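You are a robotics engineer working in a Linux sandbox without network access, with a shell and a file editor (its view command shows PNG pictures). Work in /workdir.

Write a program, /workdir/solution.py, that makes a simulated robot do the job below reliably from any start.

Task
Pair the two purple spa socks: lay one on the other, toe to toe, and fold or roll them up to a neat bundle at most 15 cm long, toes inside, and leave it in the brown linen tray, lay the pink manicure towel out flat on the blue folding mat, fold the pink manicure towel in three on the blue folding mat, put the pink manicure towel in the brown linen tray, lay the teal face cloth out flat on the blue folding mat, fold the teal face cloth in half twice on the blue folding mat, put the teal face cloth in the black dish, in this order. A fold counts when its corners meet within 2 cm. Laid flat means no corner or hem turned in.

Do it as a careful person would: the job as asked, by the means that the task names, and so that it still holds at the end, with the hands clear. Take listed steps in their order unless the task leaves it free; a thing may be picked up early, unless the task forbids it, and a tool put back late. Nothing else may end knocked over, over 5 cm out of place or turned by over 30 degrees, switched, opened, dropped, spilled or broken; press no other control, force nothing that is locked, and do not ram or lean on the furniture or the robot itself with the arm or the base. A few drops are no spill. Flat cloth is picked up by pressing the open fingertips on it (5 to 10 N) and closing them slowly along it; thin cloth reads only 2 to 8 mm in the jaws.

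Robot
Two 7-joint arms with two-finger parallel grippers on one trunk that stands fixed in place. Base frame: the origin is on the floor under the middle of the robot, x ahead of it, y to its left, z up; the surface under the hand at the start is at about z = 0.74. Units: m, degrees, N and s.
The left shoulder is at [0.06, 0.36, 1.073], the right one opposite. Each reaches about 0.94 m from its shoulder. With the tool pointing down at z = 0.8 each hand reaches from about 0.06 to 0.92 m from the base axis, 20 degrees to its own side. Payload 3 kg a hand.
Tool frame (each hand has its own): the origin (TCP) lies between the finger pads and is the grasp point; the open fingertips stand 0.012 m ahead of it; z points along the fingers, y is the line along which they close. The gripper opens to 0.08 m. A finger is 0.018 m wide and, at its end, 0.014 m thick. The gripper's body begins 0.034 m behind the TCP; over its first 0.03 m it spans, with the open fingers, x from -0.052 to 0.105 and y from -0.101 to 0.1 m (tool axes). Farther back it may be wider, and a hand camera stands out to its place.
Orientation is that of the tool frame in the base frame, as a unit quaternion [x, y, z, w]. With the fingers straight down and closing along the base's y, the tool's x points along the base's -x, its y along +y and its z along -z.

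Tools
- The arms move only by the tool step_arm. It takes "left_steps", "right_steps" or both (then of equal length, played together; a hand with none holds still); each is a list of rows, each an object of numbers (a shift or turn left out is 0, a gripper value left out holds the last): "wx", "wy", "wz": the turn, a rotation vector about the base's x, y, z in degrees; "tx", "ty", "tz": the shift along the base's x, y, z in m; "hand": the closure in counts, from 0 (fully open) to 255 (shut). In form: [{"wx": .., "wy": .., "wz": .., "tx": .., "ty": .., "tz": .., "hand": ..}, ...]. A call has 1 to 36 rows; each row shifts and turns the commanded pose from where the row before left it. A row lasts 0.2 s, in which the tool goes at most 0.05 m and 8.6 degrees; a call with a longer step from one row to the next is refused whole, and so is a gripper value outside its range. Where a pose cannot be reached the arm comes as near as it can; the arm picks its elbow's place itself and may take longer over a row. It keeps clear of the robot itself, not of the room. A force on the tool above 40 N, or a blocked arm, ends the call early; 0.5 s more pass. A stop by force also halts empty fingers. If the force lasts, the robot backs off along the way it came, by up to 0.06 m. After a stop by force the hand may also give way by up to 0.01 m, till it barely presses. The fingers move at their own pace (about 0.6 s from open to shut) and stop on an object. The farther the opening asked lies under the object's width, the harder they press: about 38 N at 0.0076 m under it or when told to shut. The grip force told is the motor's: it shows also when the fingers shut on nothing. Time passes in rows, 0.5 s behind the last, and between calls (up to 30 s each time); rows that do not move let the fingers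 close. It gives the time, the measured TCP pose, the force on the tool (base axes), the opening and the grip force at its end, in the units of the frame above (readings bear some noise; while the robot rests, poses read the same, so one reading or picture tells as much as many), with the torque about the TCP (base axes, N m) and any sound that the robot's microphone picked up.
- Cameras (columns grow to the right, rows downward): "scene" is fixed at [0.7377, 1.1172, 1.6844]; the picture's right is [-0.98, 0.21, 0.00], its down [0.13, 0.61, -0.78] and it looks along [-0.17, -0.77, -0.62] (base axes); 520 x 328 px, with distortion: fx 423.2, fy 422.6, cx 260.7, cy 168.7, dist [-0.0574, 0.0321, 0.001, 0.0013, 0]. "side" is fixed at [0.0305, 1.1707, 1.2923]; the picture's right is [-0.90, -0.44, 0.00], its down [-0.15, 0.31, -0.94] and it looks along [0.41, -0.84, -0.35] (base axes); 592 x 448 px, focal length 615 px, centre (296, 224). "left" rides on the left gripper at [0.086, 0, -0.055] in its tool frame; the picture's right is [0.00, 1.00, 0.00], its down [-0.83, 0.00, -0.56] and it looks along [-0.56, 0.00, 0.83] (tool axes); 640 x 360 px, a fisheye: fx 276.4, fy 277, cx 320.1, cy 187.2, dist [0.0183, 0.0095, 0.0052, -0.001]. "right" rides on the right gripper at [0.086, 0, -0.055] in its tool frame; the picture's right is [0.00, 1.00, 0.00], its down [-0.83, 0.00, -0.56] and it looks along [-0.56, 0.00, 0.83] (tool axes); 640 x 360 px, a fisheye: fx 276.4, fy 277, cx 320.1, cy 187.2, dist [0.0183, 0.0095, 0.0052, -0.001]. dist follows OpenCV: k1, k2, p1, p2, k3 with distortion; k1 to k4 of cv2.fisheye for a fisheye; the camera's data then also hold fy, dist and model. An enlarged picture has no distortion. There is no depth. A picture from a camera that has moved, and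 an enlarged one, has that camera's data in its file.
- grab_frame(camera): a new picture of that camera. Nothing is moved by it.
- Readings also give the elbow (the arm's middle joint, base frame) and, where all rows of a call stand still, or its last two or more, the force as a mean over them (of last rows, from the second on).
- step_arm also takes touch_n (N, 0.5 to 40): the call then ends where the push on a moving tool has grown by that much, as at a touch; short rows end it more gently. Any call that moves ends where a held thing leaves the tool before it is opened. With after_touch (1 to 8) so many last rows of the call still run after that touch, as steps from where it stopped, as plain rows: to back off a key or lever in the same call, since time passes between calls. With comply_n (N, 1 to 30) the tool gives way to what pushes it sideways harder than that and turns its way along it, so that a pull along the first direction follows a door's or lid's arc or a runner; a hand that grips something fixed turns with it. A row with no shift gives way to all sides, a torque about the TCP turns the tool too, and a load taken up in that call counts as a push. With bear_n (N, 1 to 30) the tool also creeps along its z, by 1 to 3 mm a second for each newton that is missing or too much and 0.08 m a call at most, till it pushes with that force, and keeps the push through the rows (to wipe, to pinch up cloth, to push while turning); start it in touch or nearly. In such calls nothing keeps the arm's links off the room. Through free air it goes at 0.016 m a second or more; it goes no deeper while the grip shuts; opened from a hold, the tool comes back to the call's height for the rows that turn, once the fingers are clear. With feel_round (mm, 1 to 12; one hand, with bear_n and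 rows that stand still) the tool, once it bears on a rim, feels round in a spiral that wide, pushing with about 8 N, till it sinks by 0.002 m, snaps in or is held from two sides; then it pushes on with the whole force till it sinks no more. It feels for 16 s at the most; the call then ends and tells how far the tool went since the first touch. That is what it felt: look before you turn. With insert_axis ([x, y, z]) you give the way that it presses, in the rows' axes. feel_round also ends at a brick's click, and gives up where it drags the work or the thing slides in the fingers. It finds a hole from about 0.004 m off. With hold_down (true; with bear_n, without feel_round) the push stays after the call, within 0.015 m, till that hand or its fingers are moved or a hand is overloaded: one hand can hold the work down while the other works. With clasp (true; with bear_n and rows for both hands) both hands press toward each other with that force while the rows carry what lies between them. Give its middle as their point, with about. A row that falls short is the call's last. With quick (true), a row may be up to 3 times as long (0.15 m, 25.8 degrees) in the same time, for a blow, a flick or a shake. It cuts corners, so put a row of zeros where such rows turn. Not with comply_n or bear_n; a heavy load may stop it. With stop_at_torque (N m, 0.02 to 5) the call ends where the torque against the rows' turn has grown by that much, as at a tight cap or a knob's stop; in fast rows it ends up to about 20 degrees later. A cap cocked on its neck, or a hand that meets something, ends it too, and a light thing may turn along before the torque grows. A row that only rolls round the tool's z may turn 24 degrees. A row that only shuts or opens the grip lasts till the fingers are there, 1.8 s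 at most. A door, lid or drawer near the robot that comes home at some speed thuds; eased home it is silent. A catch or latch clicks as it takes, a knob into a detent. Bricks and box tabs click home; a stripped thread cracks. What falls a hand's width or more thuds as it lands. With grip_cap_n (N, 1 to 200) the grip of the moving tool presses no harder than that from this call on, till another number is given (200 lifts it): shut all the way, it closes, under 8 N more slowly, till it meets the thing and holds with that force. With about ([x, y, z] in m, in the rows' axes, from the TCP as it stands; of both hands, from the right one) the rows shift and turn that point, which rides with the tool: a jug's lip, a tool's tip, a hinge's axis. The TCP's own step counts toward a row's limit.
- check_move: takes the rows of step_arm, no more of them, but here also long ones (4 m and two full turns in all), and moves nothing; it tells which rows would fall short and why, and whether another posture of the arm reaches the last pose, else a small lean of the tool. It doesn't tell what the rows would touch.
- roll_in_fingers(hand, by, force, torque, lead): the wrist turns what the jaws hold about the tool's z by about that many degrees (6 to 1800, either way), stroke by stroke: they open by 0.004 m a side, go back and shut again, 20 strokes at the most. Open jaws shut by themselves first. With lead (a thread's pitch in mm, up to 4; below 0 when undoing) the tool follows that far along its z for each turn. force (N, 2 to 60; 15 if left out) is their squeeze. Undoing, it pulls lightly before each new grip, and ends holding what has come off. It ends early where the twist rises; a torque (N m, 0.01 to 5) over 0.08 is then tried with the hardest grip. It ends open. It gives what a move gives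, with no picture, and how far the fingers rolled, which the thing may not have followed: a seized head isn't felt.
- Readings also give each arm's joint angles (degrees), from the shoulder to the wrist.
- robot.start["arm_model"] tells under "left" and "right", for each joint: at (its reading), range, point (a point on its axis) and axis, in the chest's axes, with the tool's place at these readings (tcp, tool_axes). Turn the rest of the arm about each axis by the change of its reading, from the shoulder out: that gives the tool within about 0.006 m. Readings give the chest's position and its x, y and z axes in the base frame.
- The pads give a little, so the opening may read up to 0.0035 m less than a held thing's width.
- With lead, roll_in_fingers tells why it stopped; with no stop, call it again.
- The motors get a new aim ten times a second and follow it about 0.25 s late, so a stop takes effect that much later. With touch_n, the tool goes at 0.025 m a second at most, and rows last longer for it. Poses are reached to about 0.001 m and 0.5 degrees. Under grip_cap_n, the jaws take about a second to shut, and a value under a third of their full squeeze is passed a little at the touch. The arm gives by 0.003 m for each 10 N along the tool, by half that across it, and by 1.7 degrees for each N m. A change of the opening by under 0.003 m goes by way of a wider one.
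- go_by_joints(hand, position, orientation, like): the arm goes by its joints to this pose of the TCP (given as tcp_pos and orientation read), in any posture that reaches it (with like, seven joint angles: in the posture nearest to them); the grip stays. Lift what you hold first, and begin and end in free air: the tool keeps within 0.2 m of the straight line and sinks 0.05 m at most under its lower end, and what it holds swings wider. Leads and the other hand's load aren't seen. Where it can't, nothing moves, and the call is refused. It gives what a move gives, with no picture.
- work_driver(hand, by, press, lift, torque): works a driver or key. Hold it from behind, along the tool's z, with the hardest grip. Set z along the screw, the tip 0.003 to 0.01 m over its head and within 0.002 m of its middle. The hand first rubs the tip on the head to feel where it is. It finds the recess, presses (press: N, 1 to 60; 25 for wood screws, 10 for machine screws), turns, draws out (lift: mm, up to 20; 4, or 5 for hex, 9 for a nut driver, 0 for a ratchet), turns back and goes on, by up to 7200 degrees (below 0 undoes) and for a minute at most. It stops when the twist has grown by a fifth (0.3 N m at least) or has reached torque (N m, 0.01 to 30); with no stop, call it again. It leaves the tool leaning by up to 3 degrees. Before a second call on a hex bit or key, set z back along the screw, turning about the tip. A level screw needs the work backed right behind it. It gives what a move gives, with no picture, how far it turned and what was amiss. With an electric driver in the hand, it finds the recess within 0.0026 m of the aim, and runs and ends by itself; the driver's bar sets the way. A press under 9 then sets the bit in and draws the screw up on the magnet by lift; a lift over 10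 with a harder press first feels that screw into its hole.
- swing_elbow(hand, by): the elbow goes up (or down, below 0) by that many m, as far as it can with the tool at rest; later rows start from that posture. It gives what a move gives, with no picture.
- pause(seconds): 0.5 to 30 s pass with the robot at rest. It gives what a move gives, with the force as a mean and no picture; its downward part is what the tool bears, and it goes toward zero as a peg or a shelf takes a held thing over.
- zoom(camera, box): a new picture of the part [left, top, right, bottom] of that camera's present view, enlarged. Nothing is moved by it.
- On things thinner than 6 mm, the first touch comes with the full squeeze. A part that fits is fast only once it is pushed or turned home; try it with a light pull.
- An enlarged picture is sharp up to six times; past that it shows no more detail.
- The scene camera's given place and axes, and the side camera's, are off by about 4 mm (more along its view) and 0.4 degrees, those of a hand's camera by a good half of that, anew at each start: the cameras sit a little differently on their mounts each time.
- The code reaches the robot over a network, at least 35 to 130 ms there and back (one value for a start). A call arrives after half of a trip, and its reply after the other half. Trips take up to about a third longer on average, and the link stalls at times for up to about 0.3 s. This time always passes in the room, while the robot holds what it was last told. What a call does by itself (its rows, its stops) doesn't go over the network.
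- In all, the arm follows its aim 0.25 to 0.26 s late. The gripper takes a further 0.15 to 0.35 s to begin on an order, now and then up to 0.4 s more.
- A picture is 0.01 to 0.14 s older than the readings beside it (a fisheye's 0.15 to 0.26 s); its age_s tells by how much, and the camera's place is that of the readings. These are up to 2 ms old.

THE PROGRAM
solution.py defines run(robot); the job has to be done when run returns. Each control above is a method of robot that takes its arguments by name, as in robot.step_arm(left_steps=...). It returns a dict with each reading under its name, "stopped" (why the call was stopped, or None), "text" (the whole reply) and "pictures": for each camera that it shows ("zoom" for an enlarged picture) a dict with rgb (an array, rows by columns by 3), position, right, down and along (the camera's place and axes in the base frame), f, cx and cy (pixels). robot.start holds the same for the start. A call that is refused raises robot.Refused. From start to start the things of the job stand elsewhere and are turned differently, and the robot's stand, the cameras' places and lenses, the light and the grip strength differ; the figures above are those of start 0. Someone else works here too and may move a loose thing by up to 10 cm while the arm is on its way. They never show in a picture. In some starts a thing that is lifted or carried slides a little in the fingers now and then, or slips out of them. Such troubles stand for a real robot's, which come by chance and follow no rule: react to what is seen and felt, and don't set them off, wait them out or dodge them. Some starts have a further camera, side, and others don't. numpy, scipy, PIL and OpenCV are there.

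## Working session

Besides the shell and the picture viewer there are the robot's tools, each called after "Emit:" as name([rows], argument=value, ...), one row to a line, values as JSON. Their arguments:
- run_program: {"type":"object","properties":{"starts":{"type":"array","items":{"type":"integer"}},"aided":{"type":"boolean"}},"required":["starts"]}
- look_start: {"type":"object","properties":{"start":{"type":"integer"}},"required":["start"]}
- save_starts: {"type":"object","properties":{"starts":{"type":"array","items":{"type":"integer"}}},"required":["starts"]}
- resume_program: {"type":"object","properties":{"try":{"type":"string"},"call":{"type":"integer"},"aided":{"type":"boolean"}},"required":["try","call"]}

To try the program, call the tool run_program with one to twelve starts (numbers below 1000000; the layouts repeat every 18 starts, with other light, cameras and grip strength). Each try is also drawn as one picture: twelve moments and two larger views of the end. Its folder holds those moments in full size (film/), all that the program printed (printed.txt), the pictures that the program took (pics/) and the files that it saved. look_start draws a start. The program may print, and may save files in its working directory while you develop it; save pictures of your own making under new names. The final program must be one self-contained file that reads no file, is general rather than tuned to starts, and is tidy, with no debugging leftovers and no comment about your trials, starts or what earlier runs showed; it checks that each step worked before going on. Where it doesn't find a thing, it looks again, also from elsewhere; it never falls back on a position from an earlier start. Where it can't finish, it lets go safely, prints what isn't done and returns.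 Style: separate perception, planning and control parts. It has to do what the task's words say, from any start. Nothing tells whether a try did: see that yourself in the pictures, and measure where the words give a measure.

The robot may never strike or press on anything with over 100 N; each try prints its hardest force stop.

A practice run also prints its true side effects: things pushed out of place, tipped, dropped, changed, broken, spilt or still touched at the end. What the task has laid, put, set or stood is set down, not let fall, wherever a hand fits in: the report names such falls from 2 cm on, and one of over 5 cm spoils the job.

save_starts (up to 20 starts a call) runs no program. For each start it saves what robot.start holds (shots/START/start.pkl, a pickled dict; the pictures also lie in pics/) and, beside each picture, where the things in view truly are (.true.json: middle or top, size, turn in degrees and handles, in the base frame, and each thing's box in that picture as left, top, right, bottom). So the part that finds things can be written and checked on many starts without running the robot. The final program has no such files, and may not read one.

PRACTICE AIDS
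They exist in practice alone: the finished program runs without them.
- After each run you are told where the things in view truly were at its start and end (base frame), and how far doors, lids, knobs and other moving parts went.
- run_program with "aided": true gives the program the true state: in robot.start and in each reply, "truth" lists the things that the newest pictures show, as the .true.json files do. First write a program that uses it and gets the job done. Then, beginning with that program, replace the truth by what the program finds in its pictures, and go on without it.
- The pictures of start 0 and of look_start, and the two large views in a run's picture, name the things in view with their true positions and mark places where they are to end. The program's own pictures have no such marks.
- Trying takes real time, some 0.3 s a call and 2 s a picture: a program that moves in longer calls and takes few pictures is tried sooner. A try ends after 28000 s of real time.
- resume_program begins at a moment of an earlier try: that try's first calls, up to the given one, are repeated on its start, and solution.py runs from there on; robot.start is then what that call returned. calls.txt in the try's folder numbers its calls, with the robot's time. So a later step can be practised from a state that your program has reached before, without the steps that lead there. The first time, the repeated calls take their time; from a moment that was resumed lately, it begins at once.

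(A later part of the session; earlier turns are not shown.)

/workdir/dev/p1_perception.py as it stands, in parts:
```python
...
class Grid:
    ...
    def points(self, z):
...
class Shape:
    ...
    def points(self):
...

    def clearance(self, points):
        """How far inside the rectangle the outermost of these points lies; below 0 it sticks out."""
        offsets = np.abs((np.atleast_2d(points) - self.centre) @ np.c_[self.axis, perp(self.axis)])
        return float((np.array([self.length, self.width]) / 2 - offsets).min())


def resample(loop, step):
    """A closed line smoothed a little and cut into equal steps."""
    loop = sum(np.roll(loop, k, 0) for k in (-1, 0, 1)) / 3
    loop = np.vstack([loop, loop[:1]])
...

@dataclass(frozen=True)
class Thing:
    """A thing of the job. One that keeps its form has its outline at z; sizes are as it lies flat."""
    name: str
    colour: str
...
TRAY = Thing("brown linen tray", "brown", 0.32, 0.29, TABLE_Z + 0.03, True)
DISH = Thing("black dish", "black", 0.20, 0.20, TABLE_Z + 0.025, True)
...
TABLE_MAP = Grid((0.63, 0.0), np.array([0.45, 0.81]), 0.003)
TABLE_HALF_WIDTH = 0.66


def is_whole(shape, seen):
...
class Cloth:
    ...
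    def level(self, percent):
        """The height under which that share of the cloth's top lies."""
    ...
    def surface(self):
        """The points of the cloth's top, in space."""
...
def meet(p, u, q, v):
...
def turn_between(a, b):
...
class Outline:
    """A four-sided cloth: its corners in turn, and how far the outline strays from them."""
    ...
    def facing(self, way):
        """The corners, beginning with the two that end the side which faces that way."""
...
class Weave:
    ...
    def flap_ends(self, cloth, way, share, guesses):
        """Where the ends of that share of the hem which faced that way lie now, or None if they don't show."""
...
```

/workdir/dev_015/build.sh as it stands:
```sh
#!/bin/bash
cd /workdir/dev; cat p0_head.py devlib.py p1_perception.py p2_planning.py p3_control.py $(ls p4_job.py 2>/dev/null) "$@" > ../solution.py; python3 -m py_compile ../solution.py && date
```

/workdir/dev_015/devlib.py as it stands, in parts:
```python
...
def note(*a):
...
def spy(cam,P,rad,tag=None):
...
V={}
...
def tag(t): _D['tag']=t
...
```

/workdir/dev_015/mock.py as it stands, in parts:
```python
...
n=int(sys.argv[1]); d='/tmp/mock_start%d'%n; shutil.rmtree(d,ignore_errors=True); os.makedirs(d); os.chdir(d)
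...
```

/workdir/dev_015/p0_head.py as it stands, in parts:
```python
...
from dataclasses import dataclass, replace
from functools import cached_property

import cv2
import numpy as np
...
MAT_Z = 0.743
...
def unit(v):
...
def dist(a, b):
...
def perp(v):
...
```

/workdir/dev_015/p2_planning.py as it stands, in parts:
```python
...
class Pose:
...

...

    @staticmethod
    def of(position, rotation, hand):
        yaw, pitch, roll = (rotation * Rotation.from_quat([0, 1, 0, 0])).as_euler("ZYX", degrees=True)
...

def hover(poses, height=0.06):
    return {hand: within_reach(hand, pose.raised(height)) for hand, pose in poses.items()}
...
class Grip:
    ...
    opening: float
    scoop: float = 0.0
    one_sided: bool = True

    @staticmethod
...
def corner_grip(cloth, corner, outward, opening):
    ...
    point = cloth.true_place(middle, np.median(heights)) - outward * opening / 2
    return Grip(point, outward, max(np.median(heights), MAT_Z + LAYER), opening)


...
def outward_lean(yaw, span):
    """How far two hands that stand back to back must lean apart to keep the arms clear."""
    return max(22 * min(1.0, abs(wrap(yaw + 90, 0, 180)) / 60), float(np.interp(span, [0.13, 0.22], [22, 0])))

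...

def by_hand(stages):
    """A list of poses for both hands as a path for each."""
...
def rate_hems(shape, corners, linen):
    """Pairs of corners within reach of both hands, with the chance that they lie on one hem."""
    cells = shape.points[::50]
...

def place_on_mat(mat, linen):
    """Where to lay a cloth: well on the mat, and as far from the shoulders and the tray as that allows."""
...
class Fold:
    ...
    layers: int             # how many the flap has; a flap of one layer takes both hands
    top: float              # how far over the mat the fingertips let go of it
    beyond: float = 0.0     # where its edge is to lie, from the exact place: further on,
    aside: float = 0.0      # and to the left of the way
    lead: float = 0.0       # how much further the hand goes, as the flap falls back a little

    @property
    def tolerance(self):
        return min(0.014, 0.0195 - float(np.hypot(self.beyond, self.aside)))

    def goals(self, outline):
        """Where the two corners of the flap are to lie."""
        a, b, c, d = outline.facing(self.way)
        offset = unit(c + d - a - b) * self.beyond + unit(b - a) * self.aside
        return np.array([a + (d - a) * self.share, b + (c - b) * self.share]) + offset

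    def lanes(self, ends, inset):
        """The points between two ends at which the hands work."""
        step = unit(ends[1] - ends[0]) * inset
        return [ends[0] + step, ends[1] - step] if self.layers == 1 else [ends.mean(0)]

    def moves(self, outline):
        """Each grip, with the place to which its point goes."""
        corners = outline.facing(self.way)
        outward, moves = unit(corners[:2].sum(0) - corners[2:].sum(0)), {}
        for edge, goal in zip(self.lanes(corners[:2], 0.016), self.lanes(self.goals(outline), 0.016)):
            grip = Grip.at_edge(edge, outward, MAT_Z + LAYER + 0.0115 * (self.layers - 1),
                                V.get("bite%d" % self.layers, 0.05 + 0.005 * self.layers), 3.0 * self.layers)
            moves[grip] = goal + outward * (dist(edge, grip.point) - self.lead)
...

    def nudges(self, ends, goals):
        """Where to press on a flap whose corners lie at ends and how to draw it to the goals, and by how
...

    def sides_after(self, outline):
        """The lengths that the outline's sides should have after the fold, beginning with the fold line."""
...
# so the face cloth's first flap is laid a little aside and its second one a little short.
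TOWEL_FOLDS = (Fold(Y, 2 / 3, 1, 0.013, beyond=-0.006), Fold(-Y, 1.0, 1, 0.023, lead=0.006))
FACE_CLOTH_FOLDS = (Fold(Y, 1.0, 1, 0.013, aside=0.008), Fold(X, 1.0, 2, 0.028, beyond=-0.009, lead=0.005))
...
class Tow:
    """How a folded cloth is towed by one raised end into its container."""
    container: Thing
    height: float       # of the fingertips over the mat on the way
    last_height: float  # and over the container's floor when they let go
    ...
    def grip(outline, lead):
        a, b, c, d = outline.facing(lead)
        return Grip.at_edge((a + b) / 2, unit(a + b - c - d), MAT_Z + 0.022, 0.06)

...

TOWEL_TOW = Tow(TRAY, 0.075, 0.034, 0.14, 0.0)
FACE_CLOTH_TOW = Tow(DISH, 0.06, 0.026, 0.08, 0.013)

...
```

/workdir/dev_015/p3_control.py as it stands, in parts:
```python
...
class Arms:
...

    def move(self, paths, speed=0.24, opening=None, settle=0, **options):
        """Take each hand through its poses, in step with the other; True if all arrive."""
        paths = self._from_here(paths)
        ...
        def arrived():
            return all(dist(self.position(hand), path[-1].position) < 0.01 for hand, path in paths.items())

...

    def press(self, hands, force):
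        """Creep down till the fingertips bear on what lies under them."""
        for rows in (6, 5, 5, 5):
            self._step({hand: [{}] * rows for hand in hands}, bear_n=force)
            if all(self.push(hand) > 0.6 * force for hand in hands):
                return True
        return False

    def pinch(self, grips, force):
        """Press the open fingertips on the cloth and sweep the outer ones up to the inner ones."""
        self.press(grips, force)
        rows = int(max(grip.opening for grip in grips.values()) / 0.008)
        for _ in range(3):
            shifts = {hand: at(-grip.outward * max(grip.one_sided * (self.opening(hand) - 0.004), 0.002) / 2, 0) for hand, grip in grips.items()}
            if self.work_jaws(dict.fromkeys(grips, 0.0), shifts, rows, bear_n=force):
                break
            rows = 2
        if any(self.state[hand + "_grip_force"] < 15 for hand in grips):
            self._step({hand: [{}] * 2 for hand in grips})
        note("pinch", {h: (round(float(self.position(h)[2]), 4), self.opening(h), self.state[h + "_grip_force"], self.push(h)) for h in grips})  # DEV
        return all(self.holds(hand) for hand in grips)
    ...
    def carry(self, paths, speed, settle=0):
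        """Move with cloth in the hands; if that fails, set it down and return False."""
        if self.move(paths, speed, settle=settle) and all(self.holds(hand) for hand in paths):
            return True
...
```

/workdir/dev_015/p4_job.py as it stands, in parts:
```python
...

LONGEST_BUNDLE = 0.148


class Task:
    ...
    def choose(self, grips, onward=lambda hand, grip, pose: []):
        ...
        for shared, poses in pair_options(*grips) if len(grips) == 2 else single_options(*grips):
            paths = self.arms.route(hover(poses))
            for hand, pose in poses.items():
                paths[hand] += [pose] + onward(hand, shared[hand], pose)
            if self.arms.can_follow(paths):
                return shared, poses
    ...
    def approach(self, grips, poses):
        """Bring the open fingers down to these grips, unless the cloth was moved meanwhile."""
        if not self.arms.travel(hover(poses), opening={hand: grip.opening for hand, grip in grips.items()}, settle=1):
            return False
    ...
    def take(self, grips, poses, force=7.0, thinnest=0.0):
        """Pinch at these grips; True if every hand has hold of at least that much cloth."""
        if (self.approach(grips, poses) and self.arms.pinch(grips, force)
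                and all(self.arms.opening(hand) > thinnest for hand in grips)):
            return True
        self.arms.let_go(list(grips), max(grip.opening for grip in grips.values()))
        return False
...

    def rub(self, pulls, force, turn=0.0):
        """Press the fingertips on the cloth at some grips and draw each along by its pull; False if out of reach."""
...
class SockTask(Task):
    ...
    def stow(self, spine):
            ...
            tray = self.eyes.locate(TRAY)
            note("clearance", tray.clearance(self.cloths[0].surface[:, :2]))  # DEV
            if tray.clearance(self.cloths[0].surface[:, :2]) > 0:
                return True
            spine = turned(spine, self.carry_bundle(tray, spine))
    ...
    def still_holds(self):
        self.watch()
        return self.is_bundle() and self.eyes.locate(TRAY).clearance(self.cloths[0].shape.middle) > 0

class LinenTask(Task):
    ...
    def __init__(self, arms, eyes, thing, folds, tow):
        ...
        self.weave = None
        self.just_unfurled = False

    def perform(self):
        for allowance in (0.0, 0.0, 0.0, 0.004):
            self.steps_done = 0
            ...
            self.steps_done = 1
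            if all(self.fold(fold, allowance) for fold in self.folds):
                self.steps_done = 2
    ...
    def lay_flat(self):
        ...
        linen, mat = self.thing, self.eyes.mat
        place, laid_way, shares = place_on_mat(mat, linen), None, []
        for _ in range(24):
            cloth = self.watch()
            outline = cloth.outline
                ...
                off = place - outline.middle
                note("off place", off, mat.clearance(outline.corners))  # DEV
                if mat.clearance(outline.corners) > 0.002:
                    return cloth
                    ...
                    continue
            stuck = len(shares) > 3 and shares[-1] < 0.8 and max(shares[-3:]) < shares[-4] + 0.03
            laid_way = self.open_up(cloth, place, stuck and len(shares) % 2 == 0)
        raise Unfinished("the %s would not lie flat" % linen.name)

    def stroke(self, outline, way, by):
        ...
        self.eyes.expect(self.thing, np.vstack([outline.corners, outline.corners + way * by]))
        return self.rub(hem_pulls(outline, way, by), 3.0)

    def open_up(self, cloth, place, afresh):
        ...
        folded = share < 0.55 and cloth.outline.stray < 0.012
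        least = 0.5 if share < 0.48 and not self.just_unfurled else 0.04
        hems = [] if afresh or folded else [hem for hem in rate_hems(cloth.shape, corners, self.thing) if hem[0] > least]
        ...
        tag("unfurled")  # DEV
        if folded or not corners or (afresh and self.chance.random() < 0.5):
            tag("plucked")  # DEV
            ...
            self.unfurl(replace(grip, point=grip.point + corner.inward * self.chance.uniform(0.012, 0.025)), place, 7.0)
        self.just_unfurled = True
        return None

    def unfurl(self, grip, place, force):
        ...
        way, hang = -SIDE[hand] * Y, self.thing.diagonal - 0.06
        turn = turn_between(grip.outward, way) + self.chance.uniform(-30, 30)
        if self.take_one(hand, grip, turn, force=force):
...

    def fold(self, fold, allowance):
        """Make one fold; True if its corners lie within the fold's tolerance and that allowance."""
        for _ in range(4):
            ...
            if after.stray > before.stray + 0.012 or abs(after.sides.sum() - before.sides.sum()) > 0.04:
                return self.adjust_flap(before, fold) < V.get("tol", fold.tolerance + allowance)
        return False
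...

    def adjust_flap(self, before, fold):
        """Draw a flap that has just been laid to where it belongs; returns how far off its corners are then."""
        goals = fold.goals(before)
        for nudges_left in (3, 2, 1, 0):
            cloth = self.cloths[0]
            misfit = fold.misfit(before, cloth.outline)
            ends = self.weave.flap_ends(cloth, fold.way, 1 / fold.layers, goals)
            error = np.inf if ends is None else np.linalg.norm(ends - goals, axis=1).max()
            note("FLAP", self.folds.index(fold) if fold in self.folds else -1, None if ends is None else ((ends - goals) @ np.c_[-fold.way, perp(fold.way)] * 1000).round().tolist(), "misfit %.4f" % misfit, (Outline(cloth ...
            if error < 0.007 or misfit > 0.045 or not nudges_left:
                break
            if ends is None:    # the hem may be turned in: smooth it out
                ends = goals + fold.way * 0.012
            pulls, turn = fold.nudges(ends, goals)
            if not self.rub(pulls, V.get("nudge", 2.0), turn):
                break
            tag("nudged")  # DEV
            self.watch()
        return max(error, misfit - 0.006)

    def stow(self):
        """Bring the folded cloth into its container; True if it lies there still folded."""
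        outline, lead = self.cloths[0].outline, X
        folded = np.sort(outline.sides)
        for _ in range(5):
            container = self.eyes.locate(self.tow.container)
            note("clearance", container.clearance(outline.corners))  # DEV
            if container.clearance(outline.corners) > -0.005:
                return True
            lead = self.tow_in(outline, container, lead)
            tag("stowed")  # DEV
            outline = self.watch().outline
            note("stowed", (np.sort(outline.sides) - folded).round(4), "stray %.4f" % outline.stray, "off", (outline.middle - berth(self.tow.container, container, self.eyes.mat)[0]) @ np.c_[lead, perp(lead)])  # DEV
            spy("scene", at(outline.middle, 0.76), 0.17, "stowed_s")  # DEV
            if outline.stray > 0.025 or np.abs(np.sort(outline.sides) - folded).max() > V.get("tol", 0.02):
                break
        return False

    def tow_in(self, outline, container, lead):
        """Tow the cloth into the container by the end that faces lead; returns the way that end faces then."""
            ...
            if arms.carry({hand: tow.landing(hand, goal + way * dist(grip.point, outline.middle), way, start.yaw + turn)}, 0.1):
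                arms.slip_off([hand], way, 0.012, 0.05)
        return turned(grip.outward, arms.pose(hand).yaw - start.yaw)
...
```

View /workdir/v/a.png

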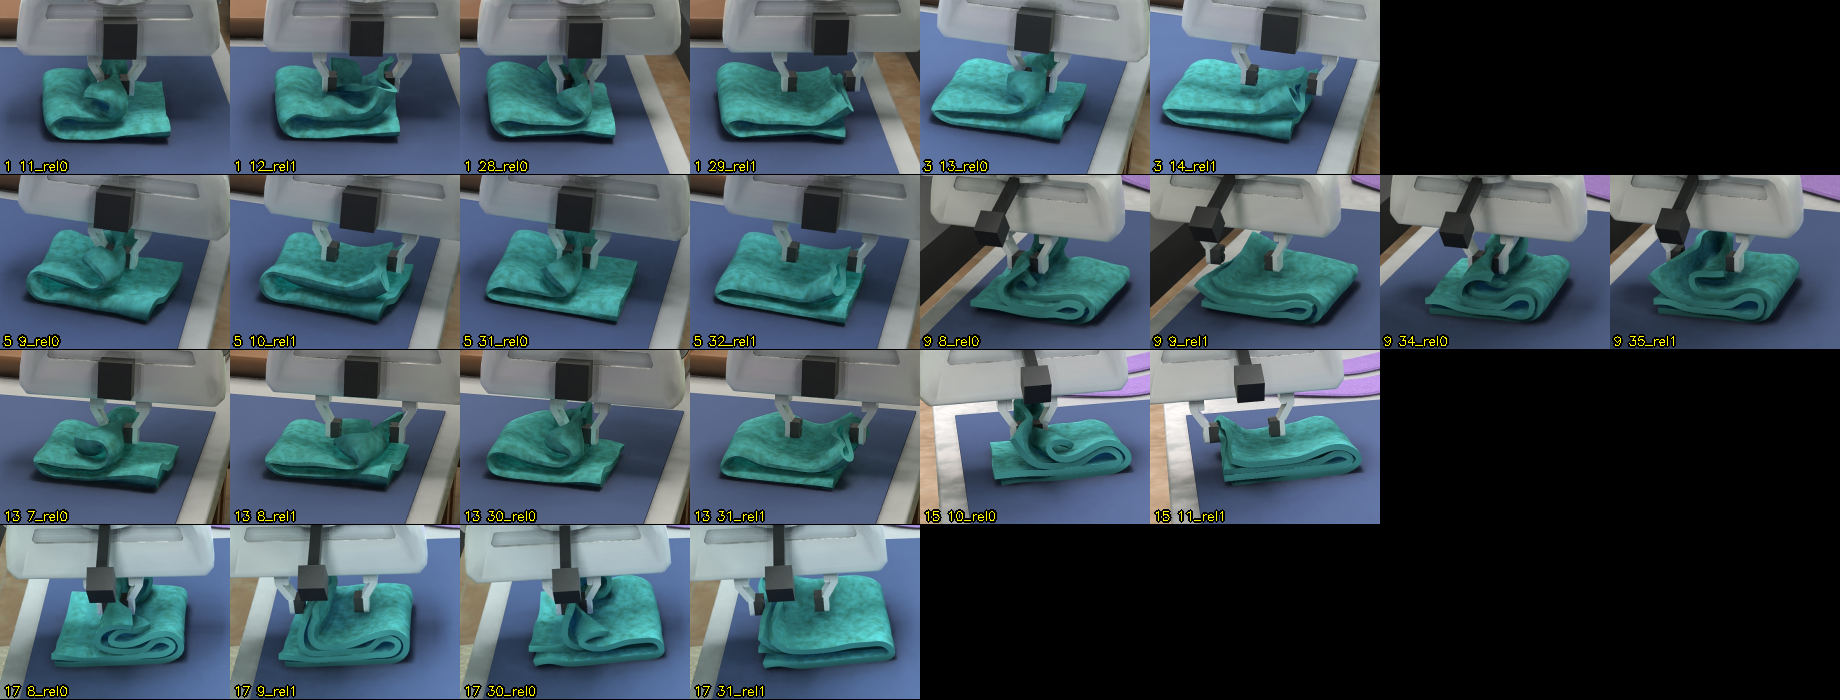

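```bash
cd /workdir/dev; python3 - <<'E'
def edit(fn,pairs):
    s=open(fn).read()
    for a,b in pairs:
        if isinstance(a,tuple):
            i=s.index(a[0]); j=s.index(a[1],i); s=s[:i]+b+s[j:]
        else:
            assert s.count(a)==1,(fn,a,s.count(a)); s=s.replace(a,b)
    open(fn,'w').write(s)
edit('p1_perception.py',[
('TABLE_HALF_WIDTH = 0.66\n','TABLE_HALF_WIDTH = 0.66\nWALL_BEHIND_MAT = 0.52      # from the middle of the mat\n'),
('''    def clearance(self, points):
        """How far inside the rectangle the outermost of these points lies; below 0 it sticks out."""
        offsets = np.abs((np.atleast_2d(points) - self.centre) @ np.c_[self.axis, perp(self.axis)])
        return float((np.array([self.length, self.width]) / 2 - offsets).min())
''','''    def clearance(self, points):
        """How far inside the rectangle each of these points lies; below 0 it is outside."""
        offsets = np.abs((points - self.centre) @ np.c_[self.axis, perp(self.axis)])
        return (np.array([self.length, self.width]) / 2 - offsets).min(-1)

    def contains(self, cloth):
        """Whether a cloth lies inside the rectangle, but for a tip at most."""
        return np.mean(self.clearance(cloth.surface[:, :2]) > 0) > 0.98
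''')])
edit('p2_planning.py',[
('''def hover(poses''','''def clears_wall(pose, mat):
    """Whether the gripper's body keeps off the wall behind the table."""
    body = [(x, y, z) for x in (-0.052, 0.105) for y in (-0.101, 0.101) for z in (-0.034, -0.12)]
    return (pose.position + pose.rotation.apply(body))[:, 0].max() < mat.centre[0] + WALL_BEHIND_MAT - 0.01


def hover(poses'''),
('''    scoop: float = 0.0
    one_sided: bool = True
''','''    scoop: float = 0.0
'''),
('''    return Grip(point, outward, max(np.median(heights), MAT_Z + LAYER), opening)
''','''    scoop = float(np.interp(heights[0] - heights[2], [0.003, 0.018], [0, V.get("scoop", 8)]))
    return Grip(point, outward, max(np.median(heights), MAT_Z + LAYER), opening, scoop)
'''),
('np.interp(span, [0.13, 0.22], [22, 0])','np.interp(span, [0.145, 0.235], [22, 0])'),
('''def by_hand(stages):''','''def pinched(grips, poses):
    """Where the hands may get to as they pinch, with a margin towards one another."""
    middle = np.mean([pose.xy for pose in poses.values()], 0)
    return {hand: within_reach(hand, pose.moved_to(pose.xy - grips[hand].outward * grips[hand].opening / 2
                                                   + unit(middle - pose.xy) * 0.01, MAT_Z + FINGERTIP))
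            for hand, pose in poses.items()}


def by_hand(stages):'''),
(('''    """Pairs of corners within reach''','''def place_on_mat'''),'''    """Pairs of corners within reach of both hands, with the chance that they lie on one hem. On a cloth that
    is half open the hems lie straight, so two corners whose edges do not aim at each other are opposite ones."""
    cells = shape.points[::50]
    unaimed = np.interp(shape.area / linen.area, [0.46, 0.52], [0.4, 0.05])
    rated = []
    for a, b in combinations(corners, 2):
        span = b.point - a.point
        length = np.linalg.norm(span)
        if not 0.16 < length < linen.length + 0.02 or max(a.point[0], b.point[0]) > 0.76:
            continue
        aim_a, aim_b = (np.exp(-(min(abs(turn_between(edge, towards)) for edge in corner.edges) / 16) ** 2)
                        for corner, towards in ((a, span), (b, -span)))
        both = a.likeness * b.likeness * (unaimed + (1 - unaimed) * (aim_a + aim_b) / 2)
        one = max(a.likeness * aim_a, b.likeness * aim_b) * min(1.0, length / linen.width) ** 2
        straight = aim_a * aim_b * min(1.0, length / linen.width) ** 2
        one_sided = np.clip(abs(np.mean(cross(span, cells - a.on_map) > 0) - 0.5) / 0.3 - 0.5, 0.05, 1)
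        easy_to_lay = 1.4 if length > linen.width + 0.04 else 1.0
        rated.append(((both + 0.22 * one + 0.03 * straight) * one_sided * easy_to_lay, a, b))
    return rated


'''),
(('''    top: float              # how far over''','''    def lanes(self'''),'''    top: float              # how far over the mat the fingertips let go of it
    beyond: tuple = (0, 0)  # where its two corners are to lie, from the exact places: further on,
    aside: float = 0.0      # and to the left of the way
    lead: float = 0.0       # how much further the hands go, as the flap falls back a little

    def goals(self, outline):
        """Where the two corners of the flap are to lie."""
        a, b, c, d = outline.facing(self.way)
        exact = np.array([a + (d - a) * self.share, b + (c - b) * self.share])
        return exact + np.outer(self.beyond, unit(c + d - a - b)) + unit(b - a) * self.aside

    def errors(self, ends, goals):
        """How far each corner of the flap lies from its goal: further on, and aside. Aside the flap is
        taken as a whole; of a double one, only the first end has corners of the cloth."""
        aside = unit(goals[1] - goals[0])
        errors = (ends - goals) @ np.c_[perp(aside), aside]
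        errors[:, 1] = errors[:, 1].mean() if self.layers == 1 else errors[0, 1]
        return errors

    def gap(self, errors):
        """How far apart corners that should meet may be with these errors."""
        return np.hypot(np.abs(self.beyond) + np.abs(errors[:, 0]), abs(self.aside) + np.abs(errors[:, 1])).max()

'''),
('V.get("bite%d" % self.layers, 0.05 + 0.005 * self.layers)','V.get("bite%d" % self.layers, 0.045)'),
(('''    def nudges(self''','''    def sides_after'''),'''    def nudges(self, ends, errors):
        """Where to press on a flap whose corners lie at ends and how to draw it to undo these errors, and by
        how much a hand that does so alone has to turn."""
        aside = unit(ends[1] - ends[0])
        grips = [Grip(lane - perp(aside) * 0.02, -perp(aside), MAT_Z + 0.6 * self.top, 0.05) for lane in self.lanes(ends, 0.025)]
        pulls = -errors * [1.1, 1.25] @ np.array([perp(aside), aside])
        if len(grips) == 1:
            return {grips[0]: pulls.mean(0)}, heading([dist(*ends), errors[0, 0] - errors[1, 0]])
        return dict(zip(grips, pulls)), 0.0

'''),
(('TOWEL_FOLDS = (','\n\n@dataclass(frozen=True)\nclass Tow'),'''TOWEL_FOLDS = (Fold(Y, 2 / 3, 1, 0.013, beyond=(-0.006, -0.006)), Fold(-Y, 1.0, 1, 0.023, lead=0.002))
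FACE_CLOTH_FOLDS = (Fold(-X, 1.0, 1, 0.013, aside=0.009), Fold(Y, 1.0, 2, 0.028, beyond=(-0.011, -0.004), lead=-0.002))
'''),
('''    """How a folded cloth is towed by one raised end into its container."""
    container: Thing
''','''    """How a folded cloth is towed into its container by one raised end. That is an open end, where the
    layers can slide back to where they were; gripping a folded edge would roll it."""
    container: Thing
    scoop: float
'''),
('''    @staticmethod
    def grip(outline, lead):''','''    def grip(self, outline, lead):'''),
('MAT_Z + 0.022, 0.06)','MAT_Z + 0.022, V.get("towbite", 0.06) if self.container is DISH else 0.06, self.scoop)'),
('Tow(TRAY, 0.075, 0.034, 0.14, 0.0)','Tow(TRAY, 3.0, 0.075, 0.034, 0.14, 0.008)'),
('Tow(DISH, 0.06,','Tow(DISH, 8.0, 0.06,'),
])
edit('p0_head.py',[('from functools import cached_property\n','from functools import cached_property\nfrom itertools import combinations\n')])
edit('p3_control.py',[
('settle=0, **options):\n        """Take each hand','settle=0, within=0.01, **options):\n        """Take each hand'),
('path[-1].position) < 0.01 for hand','path[-1].position) < within for hand'),
(('''    def press(self''','''        note("pinch"'''),'''    def press(self, hands, force):
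        """Creep down till the fingertips bear on what lies under them; False if an arm is stopped."""
        for rows in (6, 5, 5, 5):
            if not self._step({hand: [{}] * rows for hand in hands}, bear_n=force):
                return False
            if all(self.push(hand) > 0.6 * force for hand in hands):
                break
        return True

    def pinch(self, grips, force):
        """Press the open fingertips on the cloth and sweep the outer ones up to the inner ones."""
        if not self.press(grips, force):
            return False
        shifts = {hand: at(-grip.outward * (self.opening(hand) - 0.004) / 2, 0) for hand, grip in grips.items()}
        rows = int(max(grip.opening for grip in grips.values()) / 0.008)
        if (not self.work_jaws(dict.fromkeys(grips, 0.0), shifts, rows, bear_n=force)
                or any(self.state[hand + "_grip_force"] < 15 for hand in grips)):
            self._step({hand: [{"hand": closure(0.0)}] * 2 for hand in grips})
'''),
('self.move(paths, speed, settle=settle) and','self.move(paths, speed, settle=settle, within=0.035) and'),
])
edit('p4_job.py',[
('''            paths = self.arms.route(hover(poses))
            for hand, pose in poses.items():
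                paths[hand] += [pose] + onward(hand, shared[hand], pose)
''','''            paths = self.arms.route(hover(poses))
            for hand, pose in poses.items():
                paths[hand] += [pose, pinched(shared, poses)[hand]] + onward(hand, shared[hand], pose)
'''),
('''        if not self.arms.travel(hover(poses), opening''','''        if not all(can_reach(hand, pose) and clears_wall(pose, self.eyes.mat) for hand, pose in poses.items()):
            note("out of reach", {h: (p.as_vector(), stretch(h, p)) for h, p in poses.items()})  # DEV
            return False
        if not self.arms.travel(hover(poses), opening'''),
('''            note("clearance", tray.clearance(self.cloths[0].surface[:, :2]))  # DEV
            if tray.clearance(self.cloths[0].surface[:, :2]) > 0:
''','''            note("clearance", tray.clearance(self.cloths[0].surface[:, :2]).min())  # DEV
            if tray.contains(self.cloths[0]):
'''),
('self.eyes.locate(TRAY).clearance(self.cloths[0].shape.middle) > 0','self.eyes.locate(TRAY).contains(self.cloths[0])'),
('''        for allowance in (0.0, 0.0, 0.0, 0.004):''','''        for _ in range(5):'''),
('self.fold(fold, allowance) for','self.fold(fold) for'),
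('''                note("off place", off, mat.clearance(outline.corners))  # DEV
                if mat.clearance(outline.corners) > 0.002:''','''                note("off place", off, mat.clearance(outline.corners).min())  # DEV
                if mat.clearance(outline.corners).min() > 0.002:'''),
('''            stuck = len(shares) > 3 and shares[-1] < 0.8 and max(shares[-3:]) < shares[-4] + 0.03
            laid_way = self.open_up(cloth, place, stuck and len(shares) % 2 == 0)
''','''            is_stuck = len(shares) > 2 and shares[-1] < 0.8 and shares[-1] < min(shares[-3:-1]) + 0.04
            laid_way = self.open_up(cloth, place, is_stuck and self.spreads_in_a_row > 1)
'''),
('self.just_unfurled = False\n\n','self.spreads_in_a_row = None\n\n'),
('''        place, laid_way, shares = place_on_mat(mat, linen), None, []
        for _ in range(24):''','''        place, laid_way, shares = place_on_mat(mat, linen), None, []
        self.spreads_in_a_row = 1
        for _ in range(30):'''),
('0.5 if share < 0.48 and not self.just_unfurled else 0.04','0.5 if share < 0.48 and self.spreads_in_a_row else 0.04'),
('                self.just_unfurled = False\n','                self.spreads_in_a_row += 1\n'),
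('        self.just_unfurled = True\n','        self.spreads_in_a_row = 0\n'),
('(afresh and self.chance.random() < 0.5)','self.chance.random() < 0.25 * afresh'),
('turn = turn_between(grip.outward, way) + self.chance.uniform(-30, 30)','turn = np.clip(turn_between(grip.outward, way) + self.chance.uniform(-30, 30), -140, 140)'),
('''    def fold(self, fold, allowance):
        """Make one fold; True if its corners lie within the fold's tolerance and that allowance."""''','''    def fold(self, fold):
        """Make one fold; True if its corners meet."""'''),
('return self.adjust_flap(before, fold) < V.get("tol", fold.tolerance + allowance)','return self.adjust_flap(before, fold)'),
(('''    def adjust_flap(''','''    def tow_in('''),'''    def adjust_flap(self, before, fold):
        """Draw a flap that has just been laid to where it belongs; True if its corners meet then."""
        goals = fold.goals(before)
        for nudges_left in (4, 3, 2, 1, 0):
            cloth = self.cloths[0]
            misfit = fold.misfit(before, cloth.outline)
            ends = self.weave.flap_ends(cloth, fold.way, 1 / fold.layers, goals)
            note("FLAP", self.folds.index(fold), None if ends is None else (fold.errors(ends, goals) * 1000).round().tolist(), "gap %.4f" % (-1 if ends is None else fold.gap(fold.errors(ends, goals))), "misfit %.4f" % misfit, (Outline(cloth.outline.facing(fold.way), 0).sides - fold.sides_after(before)).round(4), "stray %.4f top %.4f %.4f" % (cloth.outline.stray, cloth.level(50), cloth.level(97)))  # DEV
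            if ends is None:    # the hem may be turned in: smooth it out
                ends = goals + fold.way * 0.02
            errors = fold.errors(ends, goals)
            is_neat = np.linalg.norm(errors, axis=1).max() < 0.009 and fold.gap(errors) < 0.0165
            if is_neat or misfit > 0.05 or not nudges_left or not self.rub(*fold.nudges(ends, errors), V.get("nudge", 4.0)):
                break
            tag("nudged")  # DEV
            self.watch()
        return fold.gap(errors) < CORNERS_MEET and misfit < 0.022

    def stow(self):
        """Bring the folded cloth into its container; True if it lies there still folded."""
        outline, lead = self.cloths[0].outline, X
        folded = np.sort(outline.sides)
        for _ in range(5):
            container = self.eyes.locate(self.tow.container)
            note("clearance", container.clearance(outline.corners).min())  # DEV
            if container.contains(self.cloths[0]):
                return True
            lead = self.tow_in(outline, container, lead)
            tag("stowed")  # DEV
            outline = self.watch().outline
            note("stowed", (np.sort(outline.sides) - folded).round(4), "stray %.4f" % outline.stray, "off", (outline.middle - berth(self.tow.container, container, self.eyes.mat)[0]) @ np.c_[lead, perp(lead)])  # DEV
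            spy("scene", at(outline.middle, 0.76), 0.17, "stowed_s")  # DEV
            if outline.stray > 0.025 or np.abs(np.sort(outline.sides) - folded).max() > 0.025:
                break
        return False

'''),
('    def rub(self, pulls, force, turn=0.0):','    def rub(self, pulls, turn, force):'),
('self.rub(hem_pulls(outline, way, by), 3.0)','self.rub(hem_pulls(outline, way, by), 0.0, 3.0)'),
('LONGEST_BUNDLE = 0.148\n','LONGEST_BUNDLE = 0.148\nCORNERS_MEET = 0.019\n'),
('''                arms.slip_off([hand], way, 0.012, 0.05)''','''                if V.get("sweep") and tow.container is DISH: arms.sweep_off([hand], way)  # DEV
                else:  # DEV
                    arms.slip_off([hand], way, 0.012, 0.05)'''),
('''        if (self.approach(grips, poses) and self.arms.pinch(grips, force)
                and all(self.arms.opening(hand) > thinnest for hand in grips)):
            return True
''','''        if not self.approach(grips, poses):
            return False
        if self.arms.pinch(grips, force) and all(self.arms.opening(hand) > thinnest for hand in grips):
            return True
'''),
])
E
grep -n "clearance" p*.py | grep -v DEV; ./build.sh r13.py; cat mock.py | head -80
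```

```text
p1_perception.py:147:    def clearance(self, points):
p1_perception.py:154:        return np.mean(self.clearance(cloth.surface[:, :2]) > 0) > 0.98
p4_job.py:278:                if mat.clearance(outline.corners).min() > 0.002:
p4_job.py:416:        if container.clearance(outline.middle) > 0:
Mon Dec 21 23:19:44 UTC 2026
"""Dry run of solution.py with a kinematic stand-in; looks replay stored pictures."""
import sys,os,pickle,glob,numpy as np,shutil
from scipy.spatial.transform import Rotation as R
class Fake:
    class Refused(Exception): pass
    def __init__(s,n):
        s.start=pickle.load(open('/workdir/shots/%d/start.pkl'%(n%18),'rb')); s.s={k:v for k,v in s.start.items() if k!='pictures'}; s.calls=0
    def step_arm(s,**k):
        s.calls+=1
        for h in ('left','right'):
            rows=k.get(h+'_steps') or []; assert len(rows)<=36
            for r in rows:
                t=np.array([r.get(a,0) for a in ('tx','ty','tz')]); w=np.array([r.get(a,0) for a in ('wx','wy','wz')])
                assert np.linalg.norm(t)<=0.0501 and np.linalg.norm(w)<=8.6,(t,w)
                s.s[h+'_tcp_pos']=list(s.s[h+'_tcp_pos']+t); s.s[h+'_orientation']=list((R.from_rotvec(w,degrees=True)*R.from_quat(s.s[h+'_orientation'])).as_quat())
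                if 'hand' in r: s.s[h+'_opening']=max(0.009,0.08*(1-r['hand']/255))
            if rows: s.s[h+'_wrist_force']=[0,0,k.get('bear_n',0)]; s.s[h+'_grip_force']=30; n=len(rows)
        s.s['clock']+=n*0.2+0.5
        return dict(s.s,stopped=None,text='',pictures={})
    def check_move(s,**k):
        assert all(len(v)<=36 for v in k.values()),[len(v) for v in k.values()]
        return {'text':'every row is in reach'}
    def swing_elbow(s,**k): return dict(s.s)
    def go_by_joints(s,**k): return dict(s.s)
    def grab_frame(s,camera): return {'pictures':{camera:s.start['pictures'][camera]}}
    def zoom(s,camera,box): return {'pictures':{'zoom':s.start['pictures'][camera]}}
n=int(sys.argv[1]); d='/tmp/mock_start%d'%n; shutil.rmtree(d,ignore_errors=True); os.makedirs(d); os.chdir(d)
sys.path.insert(0,'/workdir'); import solution as S
Q={}
for a in sys.argv[2:]:
    for f in sorted(glob.glob('/workdir/runs/%s/d*.pkl'%a)):
        c=f.rsplit('_',1)[1][:-4]
        if c in S.COLOURS: Q.setdefault(c,[]).append(f)
SV=pickle.load(open('/workdir/runs/009_start%d/d001_survey.pkl'%(n%18 if n%18<12 else 0),'rb'))
def locate(self,thing):
    self.mat=S.find_thing(SV[0],S.MAT,None)[0]
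    return [x for p in (SV[1],SV[3],SV[2]) for x in S.find_thing(p,thing,self.mat)][0]
def watch(self,thing,stereo=True):
    self._look_at(self.mat.centre,np.array([0.2,0.2]),0.745); colour=thing.colour
    f=Q[colour].pop(0) if len(Q[colour])>1 else Q[colour][0]; S.note('  <',f[-24:])
    p,m,h,z=pickle.load(open(f,'rb')); S._D['T']=[np.zeros((4,3))]; return S.see_cloths(p,S.Grid(m,np.array(h),0.001),z,colour)
S.Eyes.locate=locate; S.Eyes.watch=watch; S.Eyes.shift_of=lambda *a:np.zeros(2); S.Arms.elbow_lean=lambda *a:0
if os.environ.get("NOADJ"): S.LinenTask.adjust_flap=lambda *a:0
r=Fake(n); S.run(r); print(open('log.txt').read()); print('calls',r.calls)
```

```bash
cd /workdir/dev; ls; wc -l p0_head.py devlib.py p1_perception.py p2_planning.py p3_control.py p4_job.py; cat build.sh; cat r13.py; cat devlib.py
```

```text
base0.py
build.sh
cam.py
devlib.py
e1.py
e2.py
e3.py
e4.py
e5.py
e6.py
e7.py
e8.py
e9.py
elook.py
lib.py
mock.py
mock2.py
mont.py
old_p1.py
old_p2.py
old_p3.py
old_p4.py
p0_head.py
p1_perception.py
p2_planning.py
p3_control.py
p4_job.py
r12.py
r13.py
r7.py
r8.py
r9.py
rows.py
t1.py
t10.py
t11.py
t12.py
t13.py
t14.py
t15.py
t16.py
t17.py
t18.py
t19.py
t2.py
t20.py
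t21.py
t22.py
t23.py
t3.py
t4.py
t5.py
t6.py
t7.py
t8.py
t9.py
ticket
vc.py
vflat.py
vg.py
   67 p0_head.py
   57 devlib.py
  593 p1_perception.py
  466 p2_planning.py
  355 p3_control.py
  464 p4_job.py
 2002 total
#!/bin/bash
cd /workdir/dev; cat p0_head.py devlib.py p1_perception.py p2_planning.py p3_control.py $(ls p4_job.py 2>/dev/null) "$@" > ../solution.py; python3 -m py_compile ../solution.py && date
_w=Task.watch
def _watch(self):
    if self.arms.state['clock']>V.get('cap',900): raise Unfinished('time cap')
    return _w(self)
Task.watch=_watch
_adj=LinenTask.adjust_flap
def _adjust(self,before,fold):
    probes=V.get('probes') or []
    if probes:
        goals=fold.goals(before); off=np.array(probes.pop(0))*1e-3; B=np.c_[-fold.way,perp(fold.way)]
        e0=self.weave.flap_ends(self.cloths[0],fold.way,1/fold.layers,goals); o0=self.cloths[0].outline.facing(fold.way)
        if e0 is not None:
            note('FIRST',self.folds.index(fold),((e0-goals)@B*1000).round().tolist())
            pulls,turn=fold.nudges(e0,e0+B@off); self.rub(pulls,V.get('nudge',2.0),turn); tag('probed'); self.watch()
            e1=self.weave.flap_ends(self.cloths[0],fold.way,1/fold.layers,goals); o1=self.cloths[0].outline.facing(fold.way)
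            note('PROBE',self.folds.index(fold),V.get('nudge',2.0),'asked',off*1000,'ends',None if e1 is None else ((e1-e0)@B*1000).round().tolist(),'outline',((o1-o0)@B*1000).round().tolist())
    return _adj(self,before,fold)
LinenTask.adjust_flap=_adjust
_tf=LinenTask.turn_flap
def _turn(self,outline,fold):
    V['spy']=V.get('spying') and fold.layers==2
    _tf(self,outline,fold); V['spy']=0
LinenTask.turn_flap=_turn
_run=run
def face_trial(robot,k):
    arms=Arms(robot); eyes=Eyes(robot,arms); eyes.find_mat()
    V.update(tol=0.04,cap=800,spying=1)
    for cycle in range(2):
        t=LinenTask(arms,eyes,FACE_CLOTH,FACE_CLOTH_FOLDS,FACE_CLOTH_TOW)
        V['bite2']=(0.06,0.045)[(k+cycle)%2]; V['nudge']=(2.0,1.0,3.5)[(k+cycle)%3]
        P=[(12,0),(-12,0),(0,12),(0,-12)]; V['probes']=[P[(k+2*cycle)%4],P[(k+2*cycle+1)%4]]
        note('CYCLE',cycle,dict(V)); t.perform(); note('RESULT done',_D['T'])
        if arms.state['clock']>480: break
    arms.withdraw()
def run(robot):
    s=startno(); FACE=[1,3,5,9,13,15,17]
    try:
        if s in FACE: face_trial(robot,FACE.index(s))
        else: V.update(cap=900,tol=0.025); _run(robot)
    except Exception: note(traceback.format_exc())
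    note('END')
import os, time, pickle, traceback
_D={'n':0,'arms':None,'t0':time.time()}
def note(*a):
    ar=_D['arms']
    with open('log.txt','a') as f:
        print('[%.0f|%.0fs]'%(ar.state['clock'] if ar else 0,time.time()-_D['t0']),*a,file=f)
def keep(tag,rgb):
    _D['n']+=1; cv2.imwrite('m%03d_%s.png'%(_D['n'],tag),np.ascontiguousarray(rgb[...,::-1])); note('pic',_D['n'],tag)
def dump(tag,obj):
    _D['d']=_D.get('d',0)+1; _D['lastd']=_D['d']
    pickle.dump(obj,open('d%03d_%s.pkl'%(_D['d'],tag),'wb'))
def startno():
    import re
    return int(re.findall(r'start(\d+)',os.getcwd())[-1])
def spy(cam,P,rad,tag=None):
    ar=_D['arms']; P=np.array(P,float)
    if cam not in _D: _D[cam]=ar.robot.grab_frame(camera=cam)['pictures'][cam]
    c=_D[cam]; u,v=project(c,P); a=c['f']*rad/dist(P,c['position']); H,W=c['rgb'].shape[:2]
    try: keep(tag or cam,ar.robot.zoom(camera=cam,box=[int(max(0,u-a)),int(max(0,v-a)),int(min(W,u+a)),int(min(H,v+a))])['pictures']['zoom']['rgb'])
    except Exception as e: note('spy failed',e)
def truth(name):
    return [t for t in (_D['arms'].state.get('truth') or []) if name in t['name']]
np.set_printoptions(precision=4,suppress=True,linewidth=200)
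def heat(h,lo,hi):
    im=cv2.applyColorMap(np.uint8(np.clip((np.nan_to_num(h,nan=lo)-lo)/(hi-lo),0,1)*255),cv2.COLORMAP_TURBO)[...,::-1].copy(); im[np.isnan(h)]=0; return im
def draw_cloth(cloth,corners=(),marks=()):
    im=cloth.rgb.copy(); g=cloth.shape.grid
    for c in corners:
        p=tuple(int(v) for v in g.to_cell(c.point)); cv2.circle(im,p,3,(255,255,0),1)
        cv2.putText(im,'%d/%d/%d'%(100*c.likeness,c.angle,1000*(c.height-MAT_Z)),(p[0]-25,p[1]-6),0,0.42,(255,255,255),1)
    for m in marks: cv2.circle(im,tuple(int(v) for v in g.to_cell(m[:2])),7,(0,255,0),2)
    h=cv2.resize(heat(cloth.heights,0.74,0.78),None,fx=1/3,fy=1/3,interpolation=cv2.INTER_AREA); im[:h.shape[0],:h.shape[1]][h.any(2)]=h[h.any(2)]
    return im
def ticket():
    import fcntl
    with open('/workdir/dev/ticket','r+') as f:
        fcntl.flock(f,fcntl.LOCK_EX); n=int(f.read() or 0); f.seek(0); f.write(str(n+1)); return n
V={}
def trace(arms):
    with open('trace.txt','a') as f:
        print('%.1f'%arms.state['clock'],*['%s %s lean %.2f %s'%(h[0],arms.pose(h).as_vector().round(2).tolist(),arms.elbow_lean(h),[round(j) for j in arms.state[h+'_joint angles']]) for h in HANDS],file=f)
def true_corners(thing):
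    return [np.array(t['corners']) for t in (_D.get('truth') or []) if t['name'][:12]==thing.name[:12] and 'corners' in t]
def report(thing,cloths):
    c=cloths[0]; im=draw_cloth(c); T=true_corners(thing)
    if not T and 'truth' in _D['arms'].robot.start:
        _D['truth']=_D['arms'].robot.grab_frame(camera=nearer_hand(c.shape.centre+Y*0.22)).get('truth'); T=true_corners(thing); note('truth by wide')
    for k,C in enumerate(T):
        for i,p in enumerate(C):
            q=c.eye[:2]+(p[:2]-c.eye[:2])*(c.eye[2]-c.z)/(c.eye[2]-p[2]); cv2.circle(im,tuple(int(v) for v in c.shape.grid.to_cell(q)),3,[(255,255,0),(255,0,0),(0,0,255),(255,255,255)][i if len(T)==1 else 3*k],-1)
    keep(thing.colour+'_'+_D.pop('tag','look'),im); _D['T']=T; note('dump',_D['lastd'])
    note('TRUE',thing.colour,[C.round(4).tolist() for C in T])
def tag(t): _D['tag']=t
def spread_of(C):
    C=np.array(C)[:,:2]; return round(float(np.linalg.norm(C[:,None]-C[None],axis=2).max()),4)
```

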